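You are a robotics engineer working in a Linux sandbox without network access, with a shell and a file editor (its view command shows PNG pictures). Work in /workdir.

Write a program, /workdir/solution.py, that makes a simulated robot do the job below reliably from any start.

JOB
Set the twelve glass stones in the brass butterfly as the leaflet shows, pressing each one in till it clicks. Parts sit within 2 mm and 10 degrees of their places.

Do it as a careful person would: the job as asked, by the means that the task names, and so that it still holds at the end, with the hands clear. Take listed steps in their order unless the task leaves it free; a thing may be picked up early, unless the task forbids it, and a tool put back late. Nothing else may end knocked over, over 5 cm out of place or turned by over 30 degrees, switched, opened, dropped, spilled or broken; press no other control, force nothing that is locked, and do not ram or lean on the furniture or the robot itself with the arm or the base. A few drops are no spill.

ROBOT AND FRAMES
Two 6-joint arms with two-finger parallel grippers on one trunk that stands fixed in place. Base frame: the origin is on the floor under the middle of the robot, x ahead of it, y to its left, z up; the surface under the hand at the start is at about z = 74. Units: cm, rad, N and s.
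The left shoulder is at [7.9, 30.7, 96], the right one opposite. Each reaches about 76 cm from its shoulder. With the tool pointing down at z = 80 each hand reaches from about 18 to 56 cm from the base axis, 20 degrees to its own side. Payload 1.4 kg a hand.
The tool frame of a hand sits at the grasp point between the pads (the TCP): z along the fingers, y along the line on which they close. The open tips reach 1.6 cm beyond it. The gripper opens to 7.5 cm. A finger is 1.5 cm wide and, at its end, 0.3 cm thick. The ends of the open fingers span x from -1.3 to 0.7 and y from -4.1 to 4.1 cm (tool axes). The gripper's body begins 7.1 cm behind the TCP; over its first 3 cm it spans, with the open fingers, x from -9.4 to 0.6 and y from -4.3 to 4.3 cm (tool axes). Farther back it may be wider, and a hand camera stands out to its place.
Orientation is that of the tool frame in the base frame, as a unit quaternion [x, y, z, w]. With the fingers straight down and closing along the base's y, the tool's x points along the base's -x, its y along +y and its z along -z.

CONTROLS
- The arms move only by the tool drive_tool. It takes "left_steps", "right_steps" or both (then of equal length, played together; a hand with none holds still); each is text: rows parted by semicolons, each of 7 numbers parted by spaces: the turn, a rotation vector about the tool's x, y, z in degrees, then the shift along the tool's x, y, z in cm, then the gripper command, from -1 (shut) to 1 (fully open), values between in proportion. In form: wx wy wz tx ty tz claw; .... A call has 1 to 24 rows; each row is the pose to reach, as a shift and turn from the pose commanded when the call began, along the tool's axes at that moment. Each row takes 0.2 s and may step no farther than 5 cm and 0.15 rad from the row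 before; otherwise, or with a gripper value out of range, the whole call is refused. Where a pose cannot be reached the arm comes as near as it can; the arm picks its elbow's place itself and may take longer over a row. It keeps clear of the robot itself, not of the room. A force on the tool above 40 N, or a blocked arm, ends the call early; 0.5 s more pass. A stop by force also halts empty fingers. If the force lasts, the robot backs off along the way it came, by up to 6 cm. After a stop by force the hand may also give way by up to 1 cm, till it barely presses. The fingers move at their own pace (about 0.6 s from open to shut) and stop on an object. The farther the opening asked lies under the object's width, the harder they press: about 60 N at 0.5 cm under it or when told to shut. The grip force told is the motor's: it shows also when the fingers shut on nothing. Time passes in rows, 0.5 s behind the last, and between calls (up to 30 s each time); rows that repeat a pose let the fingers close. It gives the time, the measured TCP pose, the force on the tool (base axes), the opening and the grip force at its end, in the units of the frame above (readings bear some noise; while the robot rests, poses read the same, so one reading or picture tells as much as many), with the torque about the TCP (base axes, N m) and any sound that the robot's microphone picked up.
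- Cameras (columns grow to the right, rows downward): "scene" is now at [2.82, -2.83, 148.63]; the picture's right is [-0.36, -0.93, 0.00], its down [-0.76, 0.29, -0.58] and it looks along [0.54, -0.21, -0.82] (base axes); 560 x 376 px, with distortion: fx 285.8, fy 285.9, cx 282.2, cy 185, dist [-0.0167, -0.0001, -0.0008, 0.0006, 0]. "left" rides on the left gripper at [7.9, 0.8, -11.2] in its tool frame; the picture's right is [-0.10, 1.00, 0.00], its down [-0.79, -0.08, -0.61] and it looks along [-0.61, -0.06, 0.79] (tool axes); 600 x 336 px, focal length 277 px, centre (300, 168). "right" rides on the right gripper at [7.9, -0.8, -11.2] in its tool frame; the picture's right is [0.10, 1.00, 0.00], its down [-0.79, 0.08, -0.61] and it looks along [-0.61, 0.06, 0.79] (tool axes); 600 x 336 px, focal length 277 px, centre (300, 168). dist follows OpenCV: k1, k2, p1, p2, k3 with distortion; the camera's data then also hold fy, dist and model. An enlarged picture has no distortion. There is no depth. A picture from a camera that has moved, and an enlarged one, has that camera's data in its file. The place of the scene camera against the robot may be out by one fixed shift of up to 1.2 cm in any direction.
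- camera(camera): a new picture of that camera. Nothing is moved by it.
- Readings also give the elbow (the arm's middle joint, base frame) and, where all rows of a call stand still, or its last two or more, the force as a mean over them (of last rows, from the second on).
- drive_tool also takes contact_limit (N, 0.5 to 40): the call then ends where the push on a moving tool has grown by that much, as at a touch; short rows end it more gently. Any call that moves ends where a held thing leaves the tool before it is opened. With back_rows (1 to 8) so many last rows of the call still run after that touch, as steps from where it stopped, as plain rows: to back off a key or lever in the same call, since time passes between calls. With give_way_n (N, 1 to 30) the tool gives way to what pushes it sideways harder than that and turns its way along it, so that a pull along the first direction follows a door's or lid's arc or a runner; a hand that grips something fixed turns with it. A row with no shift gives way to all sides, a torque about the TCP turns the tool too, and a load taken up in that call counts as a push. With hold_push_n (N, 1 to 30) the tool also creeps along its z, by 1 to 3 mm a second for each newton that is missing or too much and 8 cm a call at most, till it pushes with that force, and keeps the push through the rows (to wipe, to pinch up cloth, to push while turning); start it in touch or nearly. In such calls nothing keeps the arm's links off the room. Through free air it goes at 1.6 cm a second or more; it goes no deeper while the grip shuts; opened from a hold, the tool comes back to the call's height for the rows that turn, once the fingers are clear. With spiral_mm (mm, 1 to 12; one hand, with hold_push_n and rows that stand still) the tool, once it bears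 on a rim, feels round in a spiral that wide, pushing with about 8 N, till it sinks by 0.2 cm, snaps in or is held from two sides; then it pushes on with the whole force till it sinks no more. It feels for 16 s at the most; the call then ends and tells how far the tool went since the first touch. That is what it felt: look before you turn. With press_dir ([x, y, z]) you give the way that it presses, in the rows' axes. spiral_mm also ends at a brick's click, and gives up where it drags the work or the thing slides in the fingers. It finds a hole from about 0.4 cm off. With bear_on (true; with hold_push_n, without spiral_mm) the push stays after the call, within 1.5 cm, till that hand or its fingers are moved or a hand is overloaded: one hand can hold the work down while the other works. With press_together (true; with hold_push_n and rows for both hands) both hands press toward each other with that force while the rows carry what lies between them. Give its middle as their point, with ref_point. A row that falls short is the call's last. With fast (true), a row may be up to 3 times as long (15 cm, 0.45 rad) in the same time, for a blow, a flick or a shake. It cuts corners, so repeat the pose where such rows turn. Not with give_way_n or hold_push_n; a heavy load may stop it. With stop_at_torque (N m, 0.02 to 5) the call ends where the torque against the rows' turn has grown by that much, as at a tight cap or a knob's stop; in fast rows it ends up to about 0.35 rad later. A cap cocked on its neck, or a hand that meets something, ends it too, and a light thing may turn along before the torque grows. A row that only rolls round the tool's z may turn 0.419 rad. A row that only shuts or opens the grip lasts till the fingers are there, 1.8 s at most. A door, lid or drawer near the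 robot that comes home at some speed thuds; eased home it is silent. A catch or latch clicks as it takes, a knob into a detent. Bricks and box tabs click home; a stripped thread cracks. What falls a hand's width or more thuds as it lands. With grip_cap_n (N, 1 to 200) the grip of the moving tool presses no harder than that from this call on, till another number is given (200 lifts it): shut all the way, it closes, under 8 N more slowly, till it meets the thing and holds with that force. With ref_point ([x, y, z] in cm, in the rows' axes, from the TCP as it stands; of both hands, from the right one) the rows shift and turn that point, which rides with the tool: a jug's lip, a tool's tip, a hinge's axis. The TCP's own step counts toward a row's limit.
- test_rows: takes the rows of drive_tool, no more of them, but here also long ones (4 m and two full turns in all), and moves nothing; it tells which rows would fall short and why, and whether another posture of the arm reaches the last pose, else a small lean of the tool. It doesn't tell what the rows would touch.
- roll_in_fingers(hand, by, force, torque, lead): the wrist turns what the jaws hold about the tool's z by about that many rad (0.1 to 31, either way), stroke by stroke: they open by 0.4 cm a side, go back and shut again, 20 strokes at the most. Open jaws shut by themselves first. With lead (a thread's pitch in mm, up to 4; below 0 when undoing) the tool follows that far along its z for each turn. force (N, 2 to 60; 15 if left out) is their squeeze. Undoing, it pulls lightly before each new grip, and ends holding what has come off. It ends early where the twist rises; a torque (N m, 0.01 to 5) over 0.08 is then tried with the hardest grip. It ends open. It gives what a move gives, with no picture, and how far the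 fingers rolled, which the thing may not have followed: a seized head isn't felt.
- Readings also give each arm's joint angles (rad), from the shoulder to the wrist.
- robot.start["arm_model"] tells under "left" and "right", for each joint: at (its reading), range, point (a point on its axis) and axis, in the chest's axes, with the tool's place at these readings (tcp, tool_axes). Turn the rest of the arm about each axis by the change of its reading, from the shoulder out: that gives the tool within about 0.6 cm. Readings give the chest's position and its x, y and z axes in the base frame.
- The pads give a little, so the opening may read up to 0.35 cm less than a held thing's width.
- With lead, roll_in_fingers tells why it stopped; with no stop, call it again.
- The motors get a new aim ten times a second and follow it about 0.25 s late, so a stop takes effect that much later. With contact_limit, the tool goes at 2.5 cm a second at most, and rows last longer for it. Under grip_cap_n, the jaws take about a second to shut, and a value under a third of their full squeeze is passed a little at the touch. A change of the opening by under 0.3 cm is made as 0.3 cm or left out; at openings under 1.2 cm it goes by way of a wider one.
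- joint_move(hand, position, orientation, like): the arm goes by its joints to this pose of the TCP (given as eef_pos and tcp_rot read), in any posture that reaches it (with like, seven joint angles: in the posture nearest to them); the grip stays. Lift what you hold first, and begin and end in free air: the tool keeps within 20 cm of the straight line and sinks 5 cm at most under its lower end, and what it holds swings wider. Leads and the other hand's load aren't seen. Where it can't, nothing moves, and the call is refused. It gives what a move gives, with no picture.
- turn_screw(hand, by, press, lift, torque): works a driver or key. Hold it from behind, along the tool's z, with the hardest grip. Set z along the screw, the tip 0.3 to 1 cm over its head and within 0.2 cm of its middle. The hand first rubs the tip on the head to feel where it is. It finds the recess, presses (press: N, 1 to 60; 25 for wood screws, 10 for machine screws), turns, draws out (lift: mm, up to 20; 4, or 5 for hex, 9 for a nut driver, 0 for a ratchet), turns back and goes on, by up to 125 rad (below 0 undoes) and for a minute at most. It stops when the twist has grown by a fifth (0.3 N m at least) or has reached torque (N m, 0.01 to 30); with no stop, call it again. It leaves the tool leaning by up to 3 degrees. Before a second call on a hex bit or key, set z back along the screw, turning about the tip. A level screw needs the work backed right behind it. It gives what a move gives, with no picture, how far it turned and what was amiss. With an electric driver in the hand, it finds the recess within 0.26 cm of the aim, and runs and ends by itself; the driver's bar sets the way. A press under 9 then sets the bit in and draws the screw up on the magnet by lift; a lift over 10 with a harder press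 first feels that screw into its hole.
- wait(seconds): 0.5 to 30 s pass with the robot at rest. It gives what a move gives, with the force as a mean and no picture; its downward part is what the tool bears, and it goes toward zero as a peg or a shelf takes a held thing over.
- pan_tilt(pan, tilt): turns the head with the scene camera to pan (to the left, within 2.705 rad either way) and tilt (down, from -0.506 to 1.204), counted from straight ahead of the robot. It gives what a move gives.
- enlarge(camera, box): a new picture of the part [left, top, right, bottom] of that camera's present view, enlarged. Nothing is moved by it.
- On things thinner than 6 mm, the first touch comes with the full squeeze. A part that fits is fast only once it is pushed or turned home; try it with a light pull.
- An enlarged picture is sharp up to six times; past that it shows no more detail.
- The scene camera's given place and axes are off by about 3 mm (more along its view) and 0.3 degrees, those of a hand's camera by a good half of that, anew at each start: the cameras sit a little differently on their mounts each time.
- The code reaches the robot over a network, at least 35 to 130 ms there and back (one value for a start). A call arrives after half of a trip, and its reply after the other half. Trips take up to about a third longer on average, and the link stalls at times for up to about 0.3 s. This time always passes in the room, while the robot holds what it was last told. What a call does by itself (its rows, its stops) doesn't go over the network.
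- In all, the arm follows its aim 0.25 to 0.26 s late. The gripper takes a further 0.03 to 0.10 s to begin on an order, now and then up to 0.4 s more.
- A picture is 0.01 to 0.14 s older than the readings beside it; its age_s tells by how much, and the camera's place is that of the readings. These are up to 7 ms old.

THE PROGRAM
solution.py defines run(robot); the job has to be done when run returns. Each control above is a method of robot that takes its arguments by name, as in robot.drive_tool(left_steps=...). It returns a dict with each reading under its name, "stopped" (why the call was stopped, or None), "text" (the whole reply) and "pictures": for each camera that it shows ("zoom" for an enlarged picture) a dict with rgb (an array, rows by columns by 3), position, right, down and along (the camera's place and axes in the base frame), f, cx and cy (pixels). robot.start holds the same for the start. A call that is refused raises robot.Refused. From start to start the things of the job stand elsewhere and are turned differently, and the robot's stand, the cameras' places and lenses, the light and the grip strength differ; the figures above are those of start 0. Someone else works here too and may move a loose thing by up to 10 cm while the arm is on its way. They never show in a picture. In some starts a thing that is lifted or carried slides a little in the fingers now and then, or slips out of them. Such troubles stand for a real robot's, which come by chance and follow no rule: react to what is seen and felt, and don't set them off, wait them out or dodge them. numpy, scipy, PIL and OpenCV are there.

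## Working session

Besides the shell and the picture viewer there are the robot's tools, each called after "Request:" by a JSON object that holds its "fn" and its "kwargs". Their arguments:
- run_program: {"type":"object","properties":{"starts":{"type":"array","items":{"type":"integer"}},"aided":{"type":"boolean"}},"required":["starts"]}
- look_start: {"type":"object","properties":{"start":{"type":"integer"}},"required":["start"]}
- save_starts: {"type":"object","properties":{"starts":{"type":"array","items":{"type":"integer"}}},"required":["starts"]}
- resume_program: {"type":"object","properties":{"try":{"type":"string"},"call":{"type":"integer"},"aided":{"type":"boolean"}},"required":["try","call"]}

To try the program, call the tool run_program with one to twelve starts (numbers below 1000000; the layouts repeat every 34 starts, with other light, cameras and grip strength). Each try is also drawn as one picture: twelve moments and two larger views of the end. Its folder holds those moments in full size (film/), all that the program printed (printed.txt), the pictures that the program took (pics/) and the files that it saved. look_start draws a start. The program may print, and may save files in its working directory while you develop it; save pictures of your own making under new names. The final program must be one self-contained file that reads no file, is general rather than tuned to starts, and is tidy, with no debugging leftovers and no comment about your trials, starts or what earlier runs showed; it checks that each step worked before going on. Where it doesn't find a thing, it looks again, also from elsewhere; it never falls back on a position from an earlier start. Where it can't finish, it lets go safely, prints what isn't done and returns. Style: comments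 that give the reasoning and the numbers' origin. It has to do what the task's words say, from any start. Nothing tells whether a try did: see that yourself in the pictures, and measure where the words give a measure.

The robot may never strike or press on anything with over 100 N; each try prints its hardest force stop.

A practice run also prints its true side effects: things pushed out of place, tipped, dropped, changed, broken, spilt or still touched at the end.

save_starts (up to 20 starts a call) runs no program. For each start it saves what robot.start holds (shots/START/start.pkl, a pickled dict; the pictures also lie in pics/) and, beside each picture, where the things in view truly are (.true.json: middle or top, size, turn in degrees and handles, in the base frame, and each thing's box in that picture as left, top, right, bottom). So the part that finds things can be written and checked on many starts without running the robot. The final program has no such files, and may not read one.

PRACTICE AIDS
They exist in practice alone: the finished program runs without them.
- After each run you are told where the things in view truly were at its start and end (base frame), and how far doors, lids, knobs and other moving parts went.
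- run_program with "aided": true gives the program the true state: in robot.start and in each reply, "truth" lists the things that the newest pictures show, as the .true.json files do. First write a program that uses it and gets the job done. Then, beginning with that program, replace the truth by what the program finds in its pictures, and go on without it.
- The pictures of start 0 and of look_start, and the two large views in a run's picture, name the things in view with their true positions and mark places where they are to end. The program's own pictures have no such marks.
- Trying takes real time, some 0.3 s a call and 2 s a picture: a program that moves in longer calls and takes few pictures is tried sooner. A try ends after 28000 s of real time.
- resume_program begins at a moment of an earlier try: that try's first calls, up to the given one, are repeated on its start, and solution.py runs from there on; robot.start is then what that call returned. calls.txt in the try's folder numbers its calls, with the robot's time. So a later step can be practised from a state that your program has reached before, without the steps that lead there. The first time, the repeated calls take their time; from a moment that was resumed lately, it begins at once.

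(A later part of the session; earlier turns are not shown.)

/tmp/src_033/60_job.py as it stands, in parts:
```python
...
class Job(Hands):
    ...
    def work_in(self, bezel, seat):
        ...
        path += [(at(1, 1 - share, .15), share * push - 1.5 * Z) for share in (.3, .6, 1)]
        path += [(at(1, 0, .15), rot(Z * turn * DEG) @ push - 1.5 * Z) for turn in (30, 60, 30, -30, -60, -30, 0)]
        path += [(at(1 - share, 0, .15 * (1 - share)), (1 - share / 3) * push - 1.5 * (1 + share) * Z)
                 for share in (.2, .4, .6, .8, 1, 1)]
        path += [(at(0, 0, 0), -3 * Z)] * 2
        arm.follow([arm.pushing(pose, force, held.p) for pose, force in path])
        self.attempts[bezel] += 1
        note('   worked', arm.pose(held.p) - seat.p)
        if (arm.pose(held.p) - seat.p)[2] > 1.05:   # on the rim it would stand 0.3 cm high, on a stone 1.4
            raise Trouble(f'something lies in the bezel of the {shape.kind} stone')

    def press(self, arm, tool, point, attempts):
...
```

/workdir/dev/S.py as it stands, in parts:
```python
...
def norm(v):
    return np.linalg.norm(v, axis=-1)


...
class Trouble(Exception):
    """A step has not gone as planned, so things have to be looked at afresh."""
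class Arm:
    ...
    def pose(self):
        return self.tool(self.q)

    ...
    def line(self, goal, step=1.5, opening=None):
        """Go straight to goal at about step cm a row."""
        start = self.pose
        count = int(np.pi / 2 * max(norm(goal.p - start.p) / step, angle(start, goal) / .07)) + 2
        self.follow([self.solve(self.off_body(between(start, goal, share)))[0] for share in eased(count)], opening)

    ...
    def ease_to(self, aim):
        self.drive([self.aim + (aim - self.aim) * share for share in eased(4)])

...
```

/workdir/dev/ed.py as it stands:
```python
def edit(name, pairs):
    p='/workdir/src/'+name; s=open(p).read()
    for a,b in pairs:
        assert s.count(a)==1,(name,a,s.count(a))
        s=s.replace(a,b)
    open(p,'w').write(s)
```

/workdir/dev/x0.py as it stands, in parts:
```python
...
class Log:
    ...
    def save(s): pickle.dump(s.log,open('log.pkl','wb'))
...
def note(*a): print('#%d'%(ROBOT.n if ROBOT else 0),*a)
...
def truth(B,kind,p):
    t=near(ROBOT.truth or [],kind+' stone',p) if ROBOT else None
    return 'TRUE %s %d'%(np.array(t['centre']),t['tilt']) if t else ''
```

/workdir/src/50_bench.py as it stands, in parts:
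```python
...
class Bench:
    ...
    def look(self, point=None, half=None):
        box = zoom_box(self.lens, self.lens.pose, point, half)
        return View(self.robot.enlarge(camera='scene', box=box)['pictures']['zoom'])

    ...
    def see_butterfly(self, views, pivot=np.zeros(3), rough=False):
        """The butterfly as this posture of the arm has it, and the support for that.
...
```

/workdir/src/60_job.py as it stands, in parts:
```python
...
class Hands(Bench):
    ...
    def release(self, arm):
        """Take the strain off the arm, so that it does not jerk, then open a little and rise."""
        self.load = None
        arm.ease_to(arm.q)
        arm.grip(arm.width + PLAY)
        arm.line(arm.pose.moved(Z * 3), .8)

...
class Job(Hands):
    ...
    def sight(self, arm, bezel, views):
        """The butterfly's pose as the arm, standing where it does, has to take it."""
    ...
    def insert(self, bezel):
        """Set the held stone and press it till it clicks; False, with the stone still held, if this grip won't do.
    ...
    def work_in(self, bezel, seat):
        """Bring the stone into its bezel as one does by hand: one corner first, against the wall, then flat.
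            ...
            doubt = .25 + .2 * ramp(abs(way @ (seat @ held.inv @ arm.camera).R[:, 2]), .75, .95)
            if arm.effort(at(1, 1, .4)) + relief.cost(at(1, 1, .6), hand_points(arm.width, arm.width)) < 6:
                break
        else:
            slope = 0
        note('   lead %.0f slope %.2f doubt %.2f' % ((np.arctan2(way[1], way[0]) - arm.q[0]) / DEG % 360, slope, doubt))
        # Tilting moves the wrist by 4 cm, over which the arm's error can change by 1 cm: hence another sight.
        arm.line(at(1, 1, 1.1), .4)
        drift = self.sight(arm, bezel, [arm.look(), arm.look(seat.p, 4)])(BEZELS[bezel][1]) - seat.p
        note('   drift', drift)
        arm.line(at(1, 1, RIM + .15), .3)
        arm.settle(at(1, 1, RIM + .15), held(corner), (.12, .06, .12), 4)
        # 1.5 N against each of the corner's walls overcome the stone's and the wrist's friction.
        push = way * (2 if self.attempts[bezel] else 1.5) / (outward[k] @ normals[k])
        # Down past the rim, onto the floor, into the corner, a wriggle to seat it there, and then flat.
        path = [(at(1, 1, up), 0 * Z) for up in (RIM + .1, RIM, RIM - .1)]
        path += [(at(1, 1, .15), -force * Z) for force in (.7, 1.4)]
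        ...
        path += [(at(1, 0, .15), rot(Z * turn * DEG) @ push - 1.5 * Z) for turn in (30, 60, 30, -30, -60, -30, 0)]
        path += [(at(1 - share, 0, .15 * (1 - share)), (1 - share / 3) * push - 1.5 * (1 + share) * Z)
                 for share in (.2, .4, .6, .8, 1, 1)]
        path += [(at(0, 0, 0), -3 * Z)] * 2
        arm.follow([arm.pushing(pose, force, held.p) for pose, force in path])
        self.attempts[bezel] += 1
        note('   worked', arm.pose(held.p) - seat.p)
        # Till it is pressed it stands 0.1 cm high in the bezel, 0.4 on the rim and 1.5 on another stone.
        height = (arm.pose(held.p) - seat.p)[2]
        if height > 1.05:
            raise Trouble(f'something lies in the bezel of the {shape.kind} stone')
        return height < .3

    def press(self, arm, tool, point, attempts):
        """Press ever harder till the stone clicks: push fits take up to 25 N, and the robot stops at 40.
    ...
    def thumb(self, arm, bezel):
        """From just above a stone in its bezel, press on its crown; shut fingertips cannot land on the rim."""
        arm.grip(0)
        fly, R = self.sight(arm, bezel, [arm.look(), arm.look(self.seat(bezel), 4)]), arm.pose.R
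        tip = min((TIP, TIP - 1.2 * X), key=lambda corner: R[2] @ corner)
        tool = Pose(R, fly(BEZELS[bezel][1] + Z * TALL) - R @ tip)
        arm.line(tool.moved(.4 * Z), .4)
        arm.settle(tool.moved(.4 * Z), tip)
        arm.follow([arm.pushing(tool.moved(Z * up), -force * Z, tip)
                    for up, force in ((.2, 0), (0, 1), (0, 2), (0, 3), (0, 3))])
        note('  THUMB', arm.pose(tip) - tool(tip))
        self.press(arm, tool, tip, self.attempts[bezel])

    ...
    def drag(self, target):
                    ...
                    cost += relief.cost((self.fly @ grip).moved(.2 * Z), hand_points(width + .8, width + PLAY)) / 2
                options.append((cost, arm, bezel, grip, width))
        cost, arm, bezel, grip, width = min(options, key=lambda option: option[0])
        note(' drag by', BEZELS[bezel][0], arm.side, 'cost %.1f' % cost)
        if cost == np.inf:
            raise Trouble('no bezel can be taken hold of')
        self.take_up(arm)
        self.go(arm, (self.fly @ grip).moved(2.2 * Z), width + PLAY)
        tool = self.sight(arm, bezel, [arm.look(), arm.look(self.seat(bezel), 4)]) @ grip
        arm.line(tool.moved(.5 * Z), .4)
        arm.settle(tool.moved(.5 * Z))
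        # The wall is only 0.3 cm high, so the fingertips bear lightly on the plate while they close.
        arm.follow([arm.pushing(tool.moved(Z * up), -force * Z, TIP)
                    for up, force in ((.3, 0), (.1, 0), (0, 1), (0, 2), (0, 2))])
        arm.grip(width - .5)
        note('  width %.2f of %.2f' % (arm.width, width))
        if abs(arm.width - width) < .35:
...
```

```bash
cd /workdir; sed -n 262,395p src/60_job.py
```

```text
    def check_load(self, view, benefit):
        """Make sure that the stone is still held, and see where it now sits in the fingers."""
        arm, stone, held = self.load
        if arm.width < 1:   # the narrowest stone is 1.3 cm wide
            raise Trouble(f'the {stone.shape.kind} stone has slipped out')
        seen, score = self.see_held(arm, stone.shape, held, view, benefit)
        note('  held', rel(held, seen), 'score %.2f' % score)
        if score > .4:
            self.load = arm, stone, seen

    def put_down(self, then=None):
        """Put the held stone on a free spot, as nearly upright as the hand can lean."""
        arm, stone, held = self.load
        shape, relief, fingers = stone.shape, self.relief(stone), hand_points(arm.width, arm.width + PLAY)
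        for lean in sorted(LEANS, key=lambda lean: unrest(shape, held, lean)):
            upright = tilt_of(hand_turn(0, lean) @ held.R) < 35
            options = []
            for cost, spot in self.resting_places(arm, stone, then if upright and then else arm):
                for heading in self.bearing(arm, spot) + np.arange(-90, 91, 30) * DEG:
                    R = hand_turn(heading, lean)
                    lowest = min((held(shape.corners) @ R[2]).min(), (fingers @ R[2]).min() - .1)
                    tool = Pose(R, spot - R @ held(MIDDLE) * [1, 1, 0] - lowest * Z)
                    # A stone that needs another turn needs room for the hand to lean both ways.
                    later = [] if upright else [Pose(rot(Z * heading), spot) @ grip_pose(other, .4)
                                                for other in LEANS[[1, -2]]]
                    cramp = sum(min(5, arm.effort(pose) + relief.cost(pose, fingers)) for pose in later)
                    options.append((cost + arm.effort(tool) + relief.cost(tool.moved(.2 * Z), fingers) + cramp, tool))
            option = self.first_allowed(arm, options)
            if option:
                break
        tool = option[1] if option else stone.taken   # with no free spot, it goes back where it came from
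        note('  put down at', (tool @ held)(MIDDLE), 'lean %.0f tilt %.0f cost %.1f' % (lean / DEG, tilt_of(tool.R @ held.R), option[0] if option else -1))
        self.go(arm, tool.moved(Z * 1.2))
        # 3 N bend the joints by about 0.8 cm, more than the doubt about the ground's height.
        arm.follow([arm.pushing(tool.moved(Z * up), -force * Z, held(MIDDLE))
                    for up, force in ((.9, 0), (.6, 0), (.3, 0), (0, 0), (0, 1), (0, 2), (0, 2.5), (0, 2.5))])
        stone.middle, stone.moves = (arm.pose @ held)(MIDDLE), stone.moves + 1
        self.release(arm)

    def release(self, arm):
        """Take the strain off the arm, so that it does not jerk, then open a little and rise."""
        self.load = None
        arm.ease_to(arm.q)
        arm.grip(arm.width + PLAY)
        arm.line(arm.pose.moved(Z * 3), .8)

    def move(self, stone, bezel=None):
        """Take the stone and set it in the bezel if this grip allows it; else put it down in a better way."""
        setter = self.arm_for(stone.middle if bezel is None else self.seat(bezel))
        first = setter if self.distance(setter, stone.middle) < 57 else self.arm_for(stone.middle)
        for arm in sorted(self.arms, key=lambda arm: arm is not first):
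            # Leaning as far as it may, a hand gets to the table 70 cm from its arm's base.
            if self.distance(arm, stone.middle) < 71 and self.pick(arm, stone, bezel):
                if bezel is None or not self.insert(bezel):
                    self.put_down(setter)
                return
        self.misses.append(stone.middle)   # it may be no stone at all, and must not hide the true one for good
        raise Trouble(f'neither hand can get at the {stone.shape.kind} stone')


# ---------------------------------------------------------------- the job

class Job(Hands):
    """Setting the stones one after the other, and carrying on after trouble."""

    def __init__(self, robot):
        super().__init__(robot)
        self.stale, self.troubles = True, 0     # whether the table has to be looked at afresh, and how often so far
        self.home, self.drags = None, 0         # where the butterfly lay before it was drawn nearer, and how often
        self.attempts = collections.Counter()   # how often a stone has been tried in each bezel

    def sight(self, arm, bezel, views):
        """The butterfly's pose as the arm, standing where it does, has to take it."""
        seat = BEZELS[bezel][1]
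        fly, support = self.see_butterfly(views, seat)
        note('  sight', int(support), fly(seat) - self.fly(seat), (rotvec(fly.R @ self.fly.R.T) / DEG).round(1))
        if support < 100:   # a true fit has 250 points or more, even at the tip of a wing
            raise Trouble('the butterfly is not where it was seen')
        self.fly = Pose(rot(Z * rotvec(fly.R)[2]), np.r_[fly.p[:2], self.fly.p[2]])
        return fly

    def insert(self, bezel):
        """Set the held stone and press it till it clicks; False, with the stone still held, if this grip won't do.

        After two attempts in one grip, the fault more likely lies with the grip or with what was seen.
        """
        arm, stone, _ = self.load
        shape, places = stone.shape, self.places(bezel)
        for attempt in range(2):
            cost, place = self.seating(arm, shape, self.load[2], places, self.relief(stone))
            if cost > 7 + 2 * stone.moves:   # a new grip would be less trouble
                note('  no seating', cost)
                return False
            places, above = [place], (self.fly @ place).moved(Z * 1.2) @ self.load[2].inv
            if attempt:
                arm.line(above, .5)
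            else:
                note('  seating cost %.1f lean %.0f q' % (cost, -np.arcsin(above.R[2, 0]) / DEG), arm.solve(above)[0])
                self.go(arm, above)
            views = [arm.look(), arm.look(self.seat(bezel) + Z, 4)]
            self.check_load(views[1], .25)
            seat, held = self.sight(arm, bezel, views) @ place, self.load[2]
            arm.clicked = False
            try:
                inside = self.work_in(bezel, seat)
                self.press(arm, seat @ held.inv, held.p, self.attempts[bezel])
                if inside and not arm.clicked:
                    # Half pressed in, a stone sits so tight that lifting it would take the butterfly along.
                    self.release(arm)
                    self.thumb(arm, bezel)
            finally:
                # Whatever else happens, a stone that has clicked must not be lifted again.
                if arm.clicked:
                    self.done.add(bezel)
                    self.loose.remove(stone)
                    self.load = None
            note('  attempt', attempt, 'clicked', arm.clicked)
            if arm.clicked:
                self.release(arm)
                return True
            if inside:
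                break
        raise Trouble(f'the {shape.kind} stone does not click in')

    def work_in(self, bezel, seat):
        """Bring the stone into its bezel as one does by hand: one corner first, against the wall, then flat.

        The bezel leaves 0.05 cm of play and the arm errs by up to 0.15. Tilted by 0.2 rad and held back by
        0.25 cm, the corner surely lands inside; the forces are low enough not to drag the butterfly far.
        True if the stone has gone in.
        """
        arm, stone, held = self.load
        shape, relief = stone.shape, self.relief(stone)
```

```bash
cd /workdir; cat src/50_bench.py; cat mk.sh fin.sh; ls dev; ls runs | tail -30
```

```text
# ---------------------------------------------------------------- the bench: what is where, and safe moves

class Stone:
    """A loose stone and about where its middle is."""

    def __init__(self, shape, middle):
        self.shape, self.middle = shape, middle
        self.moves = 0      # how often it has been put down
        self.taken = None   # the tool's pose where it was last picked up
        # How much too low it is seen. Black mirrors the ground at its edges, so it looks smaller and farther.
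        self.low = .12 * (shape.kind == 'black')


class Bench:
    """Places are kept as the scene camera sees them; each arm learns to go by those."""

    def __init__(self, robot):
        self.robot, self.butterfly = robot, Butterfly()
        self.shapes = {kind: Shape(kind) for kind in PLANS}
        self.arms = [Arm(robot, 'right'), Arm(robot, 'left')]
        self.level = 74.   # the table's height as the task gives it, till it has been measured
        self.lens = self.fly = self.chart = None   # the scene camera, the butterfly's pose, the table from above
        self.loose, self.done = [], set()          # the stones yet to be set, and the bezels that are filled
        self.misses = []   # places where the hands did not find, or could not get at, a stone that was seen there

    def outline(self, fly):
        return fly(lifted(self.butterfly.outline, 0))

    def seat(self, bezel):
        return self.fly(BEZELS[bezel][1])

    # -- the scene camera

    def look(self, point=None, half=None):
        box = zoom_box(self.lens, self.lens.pose, point, half)
        return View(self.robot.enlarge(camera='scene', box=box)['pictures']['zoom'])

    def find_butterfly(self, view):
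        """The pose of the largest butterfly-shaped patch of brass in the view, or None."""
        # Two cells a cm over all that the arms can reach; a template of 71 holds the 30 cm butterfly however turned.
        grid = np.stack(np.meshgrid(np.arange(15, 90, .5), np.arange(-60, 50, .5), [self.level]), -1)[:, :, 0]
        brass = ramp(brassness(view.sample(view.project(grid))), .35, .55)
        guesses = []
        for yaw in np.arange(0, 360, 5) * DEG:
            shape = np.zeros((71, 71), np.float32)
            cv2.fillPoly(shape, [np.int32(self.butterfly.outline @ rot(Z * yaw)[:2, :2].T * 2 + 35.5)], 1)
            template = (2 * shape - cv2.dilate(shape, np.ones((7, 7)))) / shape.sum()
            _, best, _, (column, row) = cv2.minMaxLoc(cv2.matchTemplate(brass, template, cv2.TM_CCORR))
            guesses.append((best, Pose(rot(Z * yaw), grid[row + 35, column + 35] + Z * PLATE)))
        best, pose = max(guesses, key=lambda guess: guess[0])
        # Its apparent size gives the table's height the first time; after that the height is kept.
        doubt = firm([.003, .003, .1], [1.5, 1.5, .001 if self.chart else 1.5])
        pose, support = self.butterfly.fit([self.look(pose.p, 13)], pose, (1.2, .8, .5, .3, .2, .15, .15), doubt)
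        note('butterfly', round(best, 2), int(support), pose.p, rotvec(pose.R)[2] / DEG)
        # In full view it matches by 0.5 to 0.85, as the light is, with some 800 points; other things stay under 0.1.
        return Pose(rot(Z * rotvec(pose.R)[2]), pose.p) if best > .3 and support > 80 else None

    def survey(self):
        """With the arms out of the way, find the butterfly, the free ground and the loose stones."""
        for arm in self.arms:
            self.park(arm)
        # The first way of the head takes in the table between the arms; the others are for a second look.
        for pan, tilt in ((-.22, 1), (.25, .9), (-.6, .9)):
            if self.lens is None:
                self.robot.pan_tilt(pan=pan, tilt=tilt)
                self.lens = View(self.robot.camera(camera='scene')['pictures']['scene'])
            whole = self.look()
            fly = self.find_butterfly(whole)
            if fly:
                break
            self.lens = None
        else:
            raise Trouble('the butterfly is not to be seen')
        self.fly, self.level = fly, fly.p[2] - PLATE
        # The smallest stone is 5 pixels wide in the whole picture, so the table is gone over in nine enlarged tiles.
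        views = [whole] + [self.look(np.array([x, y, self.level]), 12) for x in (26, 43, 61) for y in (-38, -10, 18)]
        self.chart, self.loose = Chart(views, self.level, self.outline(fly)), []
        if self.done:
            view = self.look(fly.p, 13)
            self.done = {bezel for bezel in self.done if not self.is_empty(bezel, view)}
        self.gather(self.chart.blobs(views), self.look, sure=.6)

    def is_empty(self, bezel, view):
        """Whether brass shows where the top of this bezel's stone should be."""
        kind, seat = BEZELS[bezel]
        points = self.fly(lifted(PLANS[kind] * .5, 1) + seat)
        brass = np.median(brassness(view.sample(view.project(points)[None])))
        note('  bezel', bezel, 'brass %.2f' % brass) if brass > .3 else None
        return brass > .5

    def lacking(self, kind):
        """Whether fewer loose stones of this kind are known than bezels are waiting for."""
        return (sum(other == kind and bezel not in self.done for bezel, (other, _) in enumerate(BEZELS))
                > sum(stone.shape.kind == kind for stone in self.loose))

    def gather(self, blobs, look, sure):
        """Take the best blobs for the stones not yet found; those under sure must stand a close look."""
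        for strength, kind, place in blobs:
            middle, shape = np.r_[place, self.level + 1], self.shapes[kind]
            known = [stone.middle for stone in self.loose] + [self.seat(bezel) for bezel in self.done]
            mirage = sum(norm(place - other[:2]) < 1.5 for other in self.misses) > 1
            if self.lacking(kind) and not mirage and all(norm(place - other[:2]) > 1.2 for other in known):
                # In these coarser pictures stones score 0.56 or more, and other spots hardly ever over 0.5.
                if strength > sure or shape.find(look(middle, 3), middle, .8)[1] > .54:
                    self.loose.append(Stone(shape, middle))
                    note('  stone', kind, place, round(strength, 2))

    def search(self, kind):
        """Look for a missing stone with the hand cameras, first along the strip that the robot's front hides.

        The places are 15 to 18 cm apart, so that the views from 15 cm over the table overlap.
        """
        for x in (27, 42):
            for arm in self.arms:
                for y in (-42, -24, -6):
                    goal = Pose(hand_turn(arm.sign * 80 * DEG, 0), [x, y * arm.sign, self.level + 15])
                    if arm.effort(goal) < np.inf:
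                        self.take_up(arm)
                        self.go(arm, goal, 7.5)
                        views = [arm.look()]
                        self.gather(Chart(views, self.level, self.outline(self.fly)).blobs(views), arm.look, sure=1)
                        if not self.lacking(kind):
                            return

    # -- the hand cameras

    def see_butterfly(self, views, pivot=np.zeros(3), rough=False):
        """The butterfly as this posture of the arm has it, and the support for that.

        A calibrated arm errs by up to 1 cm; before that (rough) by 3 cm and 6 degrees. Its edges repeat
        at such distances, so the fit sets out from five places.
        """
        reaches, doubt, spread = (.7, .45, .28, .2, .12, .08), firm([.01, .01, .05], .5), 1
        if rough:
            reaches, doubt, spread = (2, 1.5, 1, .7, .5, .28, .2, .12, .1), firm(.07, 1.5), 2
        fits = [self.butterfly.fit(views, self.fly.moved(spread * shift), reaches, doubt, pivot)
                for shift in (0 * X, X, -X, Y, -Y)]
        return max(fits, key=lambda fit: fit[1])

    def calibrate(self, arm):
        """Learn the errors of the arm's joints from views of the butterfly, and its camera's from the fingers."""
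        views, joints, sights = [], [], {}

        def misses(x):
            # A sight is good to 0.003 rad and 0.15 cm. The errors that the task allows for lie mostly in the
            # wrist (2 to 6 degrees) and in the scene camera's place (up to 1.2 cm).
            arm.offsets, arm.shift = x[:6], x[6:]
            pairs = [(arm.tool(q) @ arm.mount, true) for q, true in sights.values()]
            return np.concatenate([np.r_[rotvec(a.R @ b.R.T) / .003, (a.p - b.p) / .15] for a, b in pairs]
                                  + [x[:6] / [.012, .012, .012, .04, .04, .04], x[6:] / .7])

        def learn(k):
            """Take in the k-th view, setting out from what is known so far; gives the sights' worst disagreement."""
            view, hand = copy.copy(views[k]), arm.tool(joints[k]) @ arm.mount
            view.pose = hand @ arm.camera
            seen, support = self.see_butterfly([view], rough=True)
            sights.pop(k, None)
            if support > 120:
                sights[k] = joints[k], self.fly @ seen.inv @ hand
            best = least_squares(misses, np.r_[arm.offsets, arm.shift], loss='soft_l1')
            arm.offsets, arm.shift = best.x[:6], best.x[6:]
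            return np.abs(best.fun[:-len(best.x)]).max(initial=0)

        toward = self.fly.p - arm.base
        bearing, out = np.arctan2(toward[1], toward[0]), unit(toward * [1, 1, 0])
        # Five postures that between them move every joint over the range in which it will work.
        postures = (0, 20, 8, 16), (-45, 25, 4, 10), (0, 35, 16, 11), (45, 25, 4, 10), (0, 5, 7, 9)
        for turn, lean, back, height in postures:
            # With the elbow nearly straight the readings err by up to 1.6 cm more than in the working range,
            # so a far butterfly is looked at from farther back, leaning more.
            for less in range(40):
                goal = Pose(hand_turn(bearing + turn * DEG, min(lean + less, 45) * DEG))
                goal.p = self.fly.p - out * (back + less) + Z * height - goal.R[:, 2] * [5, 5, 0]
                q, margin = arm.solve(goal)
                if (margin > .2 and q[2] > 1.1) or (goal.p - arm.base) @ out < 25:
                    break
            goal.p[2] += max(0, 4 - self.relief().room(goal(np.r_[HAND_BODY, hand_points(0, 7.5)])))
            self.go(arm, goal, 7.5)
            views.append(arm.look())
            joints.append(arm.q)
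            views[-1].pose = arm.camera
            arm.mount = see_fingers(views, arm.width).inv
            learn(len(views) - 1)
        # The first fits set out from far off and may have gone astray, so all views are gone over again.
        for k in range(len(views)):
            worst = learn(k)
        note('calibrated', arm.side, len(sights), (arm.offsets / DEG).round(1), arm.shift, arm.mount.p, worst.round(1))
        # A sight that disagrees by ten times the usual scatter means that the butterfly was moved meanwhile.
        if len(sights) < 4 or worst > 10:
            arm.offsets, arm.shift = np.zeros(6), np.zeros(3)
            raise Trouble('the hand camera does not find the butterfly where it was')
        arm.calibrated = True

    # -- moving

    def relief(self, without=None):
        """The heights of all that a hand could meet, but for one stone; a loose one may lean 0.5 cm higher."""
        things = self.chart.heights.copy()
        for stone in self.loose:
            paint(things, stone.middle[:2] + polygon(16, 1, 1) * (stone.shape.radius + .2), 0)
        ground = paint(np.float32(self.chart.board) * BOARD, self.outline(self.fly), PLATE)
        for bezel, (kind, seat) in enumerate(BEZELS):
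            paint(ground, self.fly(lifted(grown(PLANS[kind], GAP + WALL), 0) + seat), PLATE + RIM)
            paint(ground, self.fly(lifted(grown(PLANS[kind], -.1), 0) + seat), PLATE + TALL * (bezel in self.done))
        heights = ground
        for stone in self.loose:
            if stone is not without:
                top = read_chart(ground, stone.middle) + TALL + .5
                ring = stone.middle[:2] + polygon(16, 1, 1) * stone.shape.radius
                heights = np.maximum(heights, paint(np.zeros_like(heights), ring, float(top)))
        return Relief(heights + self.level, things + self.level)

    def passage(self, arm, goal):
        """The lowest height at which the arm can swing to goal, so that a stone that slips has not far to fall."""
        if not self.chart:
            return self.level + 18
        relief, points = self.relief(), np.r_[HAND_BODY, hand_points(0, 5), [TIP + .8 * Z]]
        margin = 1.3 if arm.calibrated else 4   # the arm sags by up to 1 cm, and errs by 3 till calibrated
        for height in self.level + np.arange(4, 22, 1.):
            if all(relief.room(arm.tool(q)(points)) > margin for q in arm.route(goal, height)):
                break
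        return height

    def can_go(self, arm, goal):
        """Whether the robot agrees to the whole way there."""
        path = arm.route(goal, self.passage(arm, goal))
        descent = [arm.off_body(between(arm.tool(path[-1]), goal, share)) for share in (.25, .5, .75, 1)]
        return arm.allows(path + [arm.solve(pose)[0] for pose in descent])

    def go(self, arm, goal, opening=None):
        arm.parked = False
        arm.travel(goal, self.passage(arm, goal), opening)

    def park(self, arm):
        """Put the arm out to its side, where it neither hides the table nor meets the other arm."""
        if not arm.parked:
            self.go(arm, Pose(hand_turn(-1.1 * arm.sign, 0), [18, -55 * arm.sign, 98]))
            arm.parked = True

    def take_up(self, arm):
        """Make this the arm that works."""
        for other in self.arms:
            if other is not arm:
                self.park(other)
        if not arm.calibrated:
            if arm.parked:   # the other arm's errors may have crept into the butterfly's place
                self.fly = self.find_butterfly(self.look()) or self.fly
            self.calibrate(arm)
cd /workdir; cat src/*.py dev/x0.py dev/$1.py > solution.py; python3 -c "import ast;ast.parse(open('solution.py').read())"
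cd /workdir; cat src/*.py | grep -v '^ *note(' > solution.py; python3 -c "import ast;ast.parse(open('solution.py').read())"
S.py
ba1.pkl
bias.pkl
body.pkl
body2.pkl
brief.sh
cal.pkl
calls.sh
e1.py
e2.py
e3.py
e4.py
e5.py
ed.py
fake.py
fit_hand.pkl
joints.py
lib0.py
lines.pkl
mosaic.npy
outline0.npy
part.sh
poses6.pkl
reach.py
show.sh
t1.py
t10.py
t11.py
t12.py
t13.py
t14.py
t15.py
t16.py
t17.py
t18.py
t19.py
t2.py
t20.py
t21.py
t22.py
t23.py
t24.py
t25.py
t26.py
t27.py
t28.py
t29.py
t3.py
t30.py
t31.py
t32.py
t33.py
t34.py
t35.py
t36.py
t37.py
t3b.py
t4.py
t40.py
t41.py
t42.py
t43.py
t44.py
t45.py
t46.py
t5.py
t6.py
t7.py
t8.py
t9.py
u1.py
u10.py
u11.py
u12.py
u13.py
u2.py
u3.py
u4.py
u5.py
u6.py
u7.py
u8.py
u9.py
util.py
vis0.py
x0.py
x1.py
x10.py
x2.py
x3.py
x4.py
x5.py
x6.py
x7.py
x8.py
x9.py
032_start108
032_start221
032_start235
032_start248
032_start259
032_start272
032_start287
033_start114
033_start115
033_start116
033_start117
033_start118
033_start119
033_start120
033_start121
033_start122
033_start123
033_start124
033_start125
034_start119
035_start119
036_start119
037_start119
038_start119
039_start119
040_start119
041_start119
042_start119
043_start119
044_start119
```

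```bash
cd /workdir; sed -n 585,640p runs/033_start119/calls.txt | cut -c1-220; cat runs/033_start119/printed.txt | head -30; cat dev/x10.py; cat dev/x0.py
```

```text
585 957.5 s drive_tool
586 958.9 s drive_tool
587 960.4 s drive_tool
588 965.6 s drive_tool
589 967.0 s drive_tool
590 968.5 s drive_tool
591 969.9 s drive_tool
592 971.3 s drive_tool
593 973.2 s drive_tool
594 973.3 s enlarge
595 973.4 s enlarge
596 976.0 s drive_tool
597 976.1 s enlarge
598 976.3 s enlarge
599 978.4 s drive_tool
600 979.8 s drive_tool
601 985.0 s drive_tool
602 986.5 s drive_tool
603 987.9 s drive_tool
604 989.3 s drive_tool
605 990.7 s drive_tool
606 991.0 s test_rows
607 992.2 s drive_tool
608 994.3 s drive_tool
609 995.3 s drive_tool
610 997.5 s drive_tool
611 999.0 s drive_tool
612 1000.2 s drive_tool
613 1002.2 s drive_tool
614 1007.8 s drive_tool
615 1010.4 s drive_tool
616 1010.5 s enlarge
617 1010.6 s enlarge
618 1010.8 s enlarge
619 1011.0 s enlarge
620 1011.1 s enlarge
621 1011.2 s enlarge
622 1011.4 s enlarge
623 1011.5 s enlarge
624 1011.6 s enlarge
625 1011.7 s enlarge
626 1011.8 s enlarge
627 1012.4 s enlarge
628 1013.2 s test_rows
629 1018.6 s drive_tool
630 1020.5 s drive_tool
631 1020.6 s enlarge
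632 1024.0 s test_rows
633 1025.0 s drive_tool
634 1026.2 s drive_tool
635 1026.4 s enlarge
636 1028.7 s drive_tool
637 1030.1 s drive_tool
638 1031.5 s drive_tool
639 1032.9 s drive_tool
640 1034.4 s drive_tool
Looking afresh: the white stone does not click in.
All twelve stones are set.
def run(robot):
    global ROBOT
    import traceback
    robot.start['pictures']={c:robot.camera(camera=c)['pictures'][c] for c in ('left','right')}
    ROBOT=robot=Log(robot); job=Job(robot); arm=job.arms[0]; arm.opening=0; R=arm.pose.R
    def show(tag):
        robot.enlarge(camera='right',box=[200,100,400,212])
        print(tag,[(t['name'][:14],t['centre'],t['tilt']) for t in robot.truth if 'white' in t['name'] or 'brass butt' in t['name']])
    try:
        job.release(arm); show('released'); arm.lost=True; job.arms[1].parked=True
        job.done=set(range(11)); job.attempts[11]=1
        old=job.see_butterfly
        def sb(*a,**k):
            f,n=old(*a,**k)
            if k.get('rough'): print('   rough',int(n),f.p-job.fly.p,(rotvec(f.R@job.fly.R.T)/DEG).round(1))
            return f,n
        job.see_butterfly=sb
        print(job.persist(lambda: job.take_up(arm) or True,4))
        job.go(arm,Pose(R,job.seat(11)+Z*3.4-R@TIP),2.3)
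        arm.clicked=False; job.thumb(arm,11); print('clicked',arm.clicked); show('pressed'); job.release(arm); show('end')
        job.done.add(11); job.loose=[]; job.attempts[0]=1
        job.home=job.fly.turned(-Z*12*DEG,job.fly.p).moved([6,-2,0]); print(job.persist(job.put_back,4))
        job.look()
        print([(t['name'][:14],t['centre'],t['tilt']) for t in robot.truth if 'stone' in t['name'] or 'brass butt' in t['name']])
    except Exception: traceback.print_exc(file=__import__('sys').stdout)

import pickle
np.set_printoptions(precision=2,suppress=True,linewidth=160)
class Log:
    def __init__(s,robot): s.r=robot; s.start=robot.start; s.Refused=robot.Refused; s.log=[]; s.n=0; s.truth=robot.start.get('truth')
    def __getattr__(s,name):
        f=getattr(s.r,name)
        def g(**k):
            if s.n>1700: raise RuntimeError('dev guard')
            r=f(**k); s.n+=1
            if r.get('pictures'): s.truth=r.get('truth')
            s.log.append((name,k,{a:b for a,b in r.items() if a!='pictures'},list(r.get('pictures',{}))))
            e=extra(r)
            e=[x for x in e if not x.startswith(('stops so far','heard: snap'))]
            if e and name=='drive_tool': print('   >>',s.n,e)
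            return r
        return g
    def save(s): pickle.dump(s.log,open('log.pkl','wb'))
def extra(r): return [l for l in r['text'].split('\n') if l and not l.startswith(('left_','right_','chest','head','time_s','right joints','left joints'))]
def near(T,name,p):
    c=[t for t in T if name in t['name']]
    return min(c,key=lambda t:np.linalg.norm(np.array(t['centre'])[:2]-np.array(p)[:2])) if c else None
def kind_of(t): return [k for k in PLANS if k in t['name']][0]
ROBOT=None
def note(*a): print('#%d'%(ROBOT.n if ROBOT else 0),*a)
def rel(a,b):
    d=a.inv@b; return '%s rot %s'%((b(MIDDLE)-a(MIDDLE)).round(2),(rotvec(b.R@a.R.T)/DEG).round(0))
def truth(B,kind,p):
    t=near(ROBOT.truth or [],kind+' stone',p) if ROBOT else None
    return 'TRUE %s %d'%(np.array(t['centre']),t['tilt']) if t else ''
```

```bash
cd /workdir; for r in 040 041 042 043 044; do echo == $r; cat runs/${r}_start119/printed.txt | cut -c1-400 | head -20; done; cat solution.py | head -60
```

```text
== 040
[46.13, -12.16, 77.33] [-0.146, 0.964, 0.053, 0.216] F [-2.9, -0.6, 4.2] T [-0.02, 0.01, -0.04] w 1.26 heard None
3.00 times; it has an f, cx and cy of its own
     brass butterfly [52.4, -5.3, 74.3] -82.0 tilt 0 [73.9, 74.8]
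     small round white stone [46.7, -13.1, 75.1] 143.0 tilt 1 [74.4, 75.8]
     small round white stone [44.7, 0.4, 75.0] -83.0 tilt 0 [74.3, 75.7]
== 041
released [('brass butterfl', [52.5, -5.3, 74.3], 0), ('small round wh', [46.8, -13.1, 75.0], 0), ('small round wh', [44.8, 0.4, 75.0], 0)]
#12 butterfly 0.68 834 [52.66 -5.36 73.41] -81.17134013309798
#22   stone white [ 47.17 -13.17] 0.9
#24 butterfly 0.7 832 [52.66 -5.35 73.41] -81.17749617125631
#34 calibrated right 5 [ 0.2  0.1  0.3  5.3 -1.  -2.5] [ 2.35  0.02 -1.27] [-0.06  0.1  -0.04] 46.3
Traceback (most recent call last):
  File "solution.py", line 1987, in run
    job.done=set(range(11)); job.survey(); job.take_up(arm); job.attempts[11]=1
                                           ~~~~~~~~~~~^^^^^
  File "solution.py", line 1294, in take_up
    self.calibrate(arm)
    ~~~~~~~~~~~~~~^^^^^
  File "solution.py", line 1237, in calibrate
    raise Trouble('the hand camera does not find the butterfly where it was')
<run_path>.Trouble: the hand camera does not find the butterfly where it was
== 042
released [('brass butterfl', [52.5, -5.3, 74.3], 0), ('small round wh', [46.8, -13.1, 75.0], 0), ('small round wh', [44.8, 0.4, 75.0], 0)]
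#12 butterfly 0.68 833 [52.66 -5.36 73.41] -81.17126813982678
#22   stone white [ 47.17 -13.17] 0.9
#24 butterfly 0.7 832 [52.66 -5.35 73.41] -81.17755165628968
   rough 392 [0.67 1.97 2.21] [-0.4  0.  -2.6]
   rough 703 [-0.49  0.05 -0.37] [ 5.3 -3.4  0.4]
   rough 544 [-0.11  0.16  1.55] [ 2.5 -2.7  0.5]
   rough 562 [ 0.04 -0.23 -0.12] [ 0.5 -0.8  0.1]
   rough 713 [ 0.    0.08 -0.05] [-0.  -0.1  0.3]
#34 calibrated right 5 [ 0.2  0.1  0.3  5.2 -1.  -2.5] [ 2.35  0.01 -1.22] [-0.06  0.1  -0.03] 27.3
Looking afresh: the hand camera does not find the butterfly where it was.
#38 butterfly 0.7 833 [52.66 -5.35 73.41] -81.17684486275448
#48   stone white [ 47.17 -13.17] 0.9
#50 butterfly 0.7 832 [52.66 -5.35 73.41] -81.17722709638765
   rough 322 [0.63 2.15 2.1 ] [-1.7  1.6 -2.5]
   rough 693 [-0.38  0.08 -0.54] [ 6.9 -4.9  0.2]
   rough 556 [-0.31 -0.42  1.31] [ 1.7 -2.6  0.3]
   rough 594 [-0.05 -0.22 -0.15] [ 0.4 -0.6  0.1]
   rough 701 [-0.04  0.1  -0.07] [ 0.  -0.1  0.3]
#60 calibrated right 5 [ 0.1  0.1  0.2  5.4 -1.  -2.6] [ 2.28  0.06 -1.3 ] [-0.06  0.1  -0.03] 34.9
== 043
released [('brass butterfl', [52.5, -5.3, 74.3], 0), ('small round wh', [46.8, -13.1, 75.0], 0), ('small round wh', [44.8, 0.4, 75.0], 0)]
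#12 butterfly 0.68 833 [52.66 -5.36 73.41] -81.17125740227986
#22   stone white [ 47.17 -13.17] 0.9
#24 butterfly 0.7 832 [52.66 -5.35 73.41] -81.17750759444209
   rough 370 [0.68 2.16 2.23] [-0.7  0.5 -2.5]
   rough 697 [-0.52 -0.   -0.46] [ 5.6 -3.8  0.2]
   rough 547 [-0.12 -0.17  1.48] [ 2.  -2.8  0.2]
   rough 560 [ 0.05 -0.14 -0.09] [ 0.6 -0.7  0.1]
   rough 703 [ 0.02  0.08 -0.05] [-0.  -0.2  0.3]
   rough 725 [-0.18  0.07 -0.1 ] [ 0.  -0.   0.3]
   rough 697 [-0.1   0.04  0.02] [0.  0.1 0.1]
   rough 548 [ 0.12 -0.17  0.11] [-0.   0.1 -0.4]
   rough 560 [-0.01 -0.09 -0.03] [ 0.3 -0.  -0.2]
   rough 703 [0.09 0.06 0.01] [-0.1 -0.1  0.1]
#34 calibrated right 5 [ 0.2  0.2  0.4  5.1 -1.1 -2.3] [ 2.39  0.07 -1.06] [-0.06  0.1  -0.03] 2.5
True
#39   sight 779 [-0.1   0.08 -0.13] [ 0.  -0.  -0.1]
#42    settled 2 [-0.12  0.04 -0.07] yaw -0.1
#43   THUMB [-0.15 -0.   -0.06]
#44    press 10 False [-0.4, 0.2, 9.9] [-0.25 -0.01 -0.28]
== 044
start 76.83 Fz 16.5 snap None [(74.3, 0), (75.0, 1)]
wait 76.84 Fz 15.7 None None [(74.3, 0), (75.0, 1)]
up 0 76.99 Fz 8.0 None None [(74.3, 0), (75.0, 1)]
up 1 77.07 Fz 4.0 None None [(74.3, 0), (75.0, 1)]
up 2 77.11 Fz -0.5 None None [(74.3, 0), (75.0, 1)]
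up 3 77.28 Fz -3.5 None None [(74.4, 0), (75.1, 1)]
up 4 77.72 Fz -6.2 None None [(74.6, 2), (75.6, 3)]
up 5 78.31 Fz -6.5 None None [(74.9, 4), (76.1, 4)]
up 6 79.14 Fz -9.3 None None [(75.4, 6), (77.0, 6)]
import numpy as np
from scipy.spatial.transform import Rotation
def run(robot):
    def show(r, tag):
        p = robot.enlarge(camera='right', box=[200, 100, 400, 212])
        print(tag, r['right_eef_pos'][2], 'Fz', r['right_force'][2], r.get('heard'), p.get('heard'),
              [(t['centre'][2], t['tilt']) for t in p.get('truth', []) if ('white' in t['name'] and t['centre'][1] < -8) or 'brass butterfly' in t['name']])
    show(robot.start, 'start')
    show(robot.wait(seconds=1), 'wait')
    R = Rotation.from_quat(robot.start['right_tcp_rot']).as_matrix()
    up = R.T @ [0, 0, 1.]
    for i in range(7):
        r = robot.drive_tool(right_steps=';'.join('0 0 0 %.3f %.3f %.3f -1' % (*(up * 1.3 * s),) for s in (.25, .5, .75, 1)))
        show(r, 'up %d' % i)
```

```bash
cd /workdir; cat dev/x5.py; cat dev/brief.sh; python3 - <<'E'
import sys
sys.path.insert(0,'dev'); from ed import edit
edit('60_job.py', [
("""                inside = self.work_in(bezel, seat)
                self.press(arm, seat @ held.inv, held.p, self.attempts[bezel])
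                if inside and not arm.clicked:
                    # Half pressed in, a stone sits so tight that lifting it would take the butterfly along.
                    self.release(arm)
                    self.thumb(arm, bezel)
            finally:
                # Whatever else happens, a stone that has clicked must not be lifted again.
                if arm.clicked:
                    self.done.add(bezel)
                    self.loose.remove(stone)
                    self.load = None
            note('  attempt', attempt, 'clicked', arm.clicked)
            if arm.clicked:
                self.release(arm)
                return True
            if inside:
                break
        raise Trouble(f'the {shape.kind} stone does not click in')
""",
"""                self.work_in(bezel, seat)
                self.press(arm, seat @ held.inv, held.p, self.attempts[bezel])
                stuck = not arm.clicked and self.is_fast(arm, bezel)
            finally:
                # Whatever else happens, a stone that is fast must not be lifted: the butterfly would come along.
                if arm.clicked or stuck:
                    self.done.add(bezel)
                    self.loose.remove(stone)
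                    self.load = None
            note('  attempt', attempt, 'clicked', arm.clicked, 'stuck', stuck)
            if stuck:   # its click went unheard, or it is jammed short of it
                self.release(arm)
                self.thumb(arm, bezel)
            if bezel in self.done:
                self.release(arm)
                return True
        raise Trouble(f'the {shape.kind} stone does not click in')

    def is_fast(self, arm, bezel):
        \"\"\"Try the held stone with a light pull: if it is fast, its bezel stays with the hand.

        The hand is to rise by 0.7 cm; to get there against the joints' friction, it is aimed ever higher.
        \"\"\"
        def bezel_in_hand():
            return arm.pose.inv(self.sight(arm, bezel)(BEZELS[bezel][1]))

        start, before = arm.pose, bezel_in_hand()
        for lift in (1, 1.5, 2, 2.5, 3):
            if arm.pose.p[2] < start.p[2] + .7:
                arm.line(start.moved(Z * lift), .4)
        moved = norm(bezel_in_hand() - before)
        note('  PULL lift %.1f rose %.2f moved %.2f' % (lift, arm.pose.p[2] - start.p[2], moved), arm.reply[arm.side + '_force'])
        if moved < .4:
            arm.line(start, .3)
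        return moved < .4
"""),
("""            arm.clicked = False
            try:
""","""            arm.clicked = stuck = False
            try:
"""),
("""        0.25 cm, the corner surely lands inside; the forces are low enough not to drag the butterfly far.
        True if the stone has gone in.
""","""        0.25 cm, the corner surely lands inside; the forces are low enough not to drag the butterfly far.
"""),
("""        height = (arm.pose(held.p) - seat.p)[2]
        if height > 1.05:
            raise Trouble(f'something lies in the bezel of the {shape.kind} stone')
        return height < .3
""","""        if (arm.pose(held.p) - seat.p)[2] > 1.05:
            raise Trouble(f'something lies in the bezel of the {shape.kind} stone')
"""),
("""    def sight(self, arm, bezel, views):
        \"\"\"The butterfly's pose as the arm, standing where it does, has to take it.\"\"\"
        seat = BEZELS[bezel][1]
        fly, support = self.see_butterfly(views, seat)
""","""    def sight(self, arm, bezel, views=None):
        \"\"\"The butterfly's pose as the arm, standing where it does, has to take it.\"\"\"
        seat = BEZELS[bezel][1]
        fly, support = self.see_butterfly(views or [arm.look(), arm.look(self.seat(bezel), 4)], seat)
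"""),
("drift = self.sight(arm, bezel, [arm.look(), arm.look(seat.p, 4)])(BEZELS[bezel][1]) - seat.p","drift = self.sight(arm, bezel)(BEZELS[bezel][1]) - seat.p"),
("fly, R = self.sight(arm, bezel, [arm.look(), arm.look(self.seat(bezel), 4)]), arm.pose.R","fly, R = self.sight(arm, bezel), arm.pose.R"),
("tool = self.sight(arm, bezel, [arm.look(), arm.look(self.seat(bezel), 4)]) @ grip","tool = self.sight(arm, bezel) @ grip"),
])
E
grep -n "sight(" src/*.py
```

```text
def run(robot):
    global ROBOT
    import time,traceback
    ROBOT=robot=Log(robot); t0=time.time(); job=Job(robot)
    try: job.run()
    except Exception: traceback.print_exc(file=__import__('sys').stdout)
    finally: robot.save()
    print('-'*2100+'\nEND done',len(job.done),'calls',robot.n,'real %d'%(time.time()-t0),'cpu %d'%time.process_time())
for d in runs/$1*; do echo "#### $d"; grep -a 'afresh\|>>\|attempt [1-9]\|clicked False\|no seating\|clearing\|drag by\|Traceback\|Error\|Not done\|END\|brass' $d/printed.txt | cut -c1-130 | sed 's/Looking afresh/LA/' | tr -s ' ' | tr '\n' ';'; echo; done
src/60_job.py:334:    def sight(self, arm, bezel, views=None):
src/60_job.py:364:            seat, held = self.sight(arm, bezel, views) @ place, self.load[2]
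src/60_job.py:391:            return arm.pose.inv(self.sight(arm, bezel)(BEZELS[bezel][1]))
src/60_job.py:433:        drift = self.sight(arm, bezel)(BEZELS[bezel][1]) - seat.p
src/60_job.py:469:        fly, R = self.sight(arm, bezel), arm.pose.R
src/60_job.py:579:        tool = self.sight(arm, bezel) @ grip
```

```bash
cd /workdir; cat > dev/x11.py <<'E'
def run(robot):
    global ROBOT
    import time,traceback
    ROBOT=robot=Log(robot); t0=time.time(); job=Job(robot)
    state={'bezel':None}
    read=Arm.read
    def deaf(self,reply):
        read(self,reply)
        if state['bezel'] is not None and state['bezel']%2==0: self.clicked=False
    Arm.read=deaf
    work=job.work_in
    def work_in(bezel,seat):
        state['bezel']=bezel
        if bezel%4==3 and not job.attempts[bezel]:
            print('  (offset on purpose)'); seat=seat.moved([.3,.45,0])
        work(bezel,seat)
    job.work_in=work_in
    press=job.press
    def press2(arm,tool,point,attempts):
        if state['bezel']%4==1 and attempts==1:
            print('  (no press on purpose)'); arm.ease_to(arm.q); return
        press(arm,tool,point,attempts)
    job.press=press2
    fast=job.is_fast
    def is_fast(arm,bezel):
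        r=fast(arm,bezel); print('  PULL ->',bezel,r,truth(None,BEZELS[bezel][0],job.seat(bezel))); return r
    job.is_fast=is_fast
    try: job.run()
    except Exception: traceback.print_exc(file=__import__('sys').stdout)
    finally: robot.save()
    print('-'*2100+'\nEND done',len(job.done),'calls',robot.n,'real %d'%(time.time()-t0),'cpu %d'%time.process_time())
E
sh mk.sh x11
```

```text
(no output)
```

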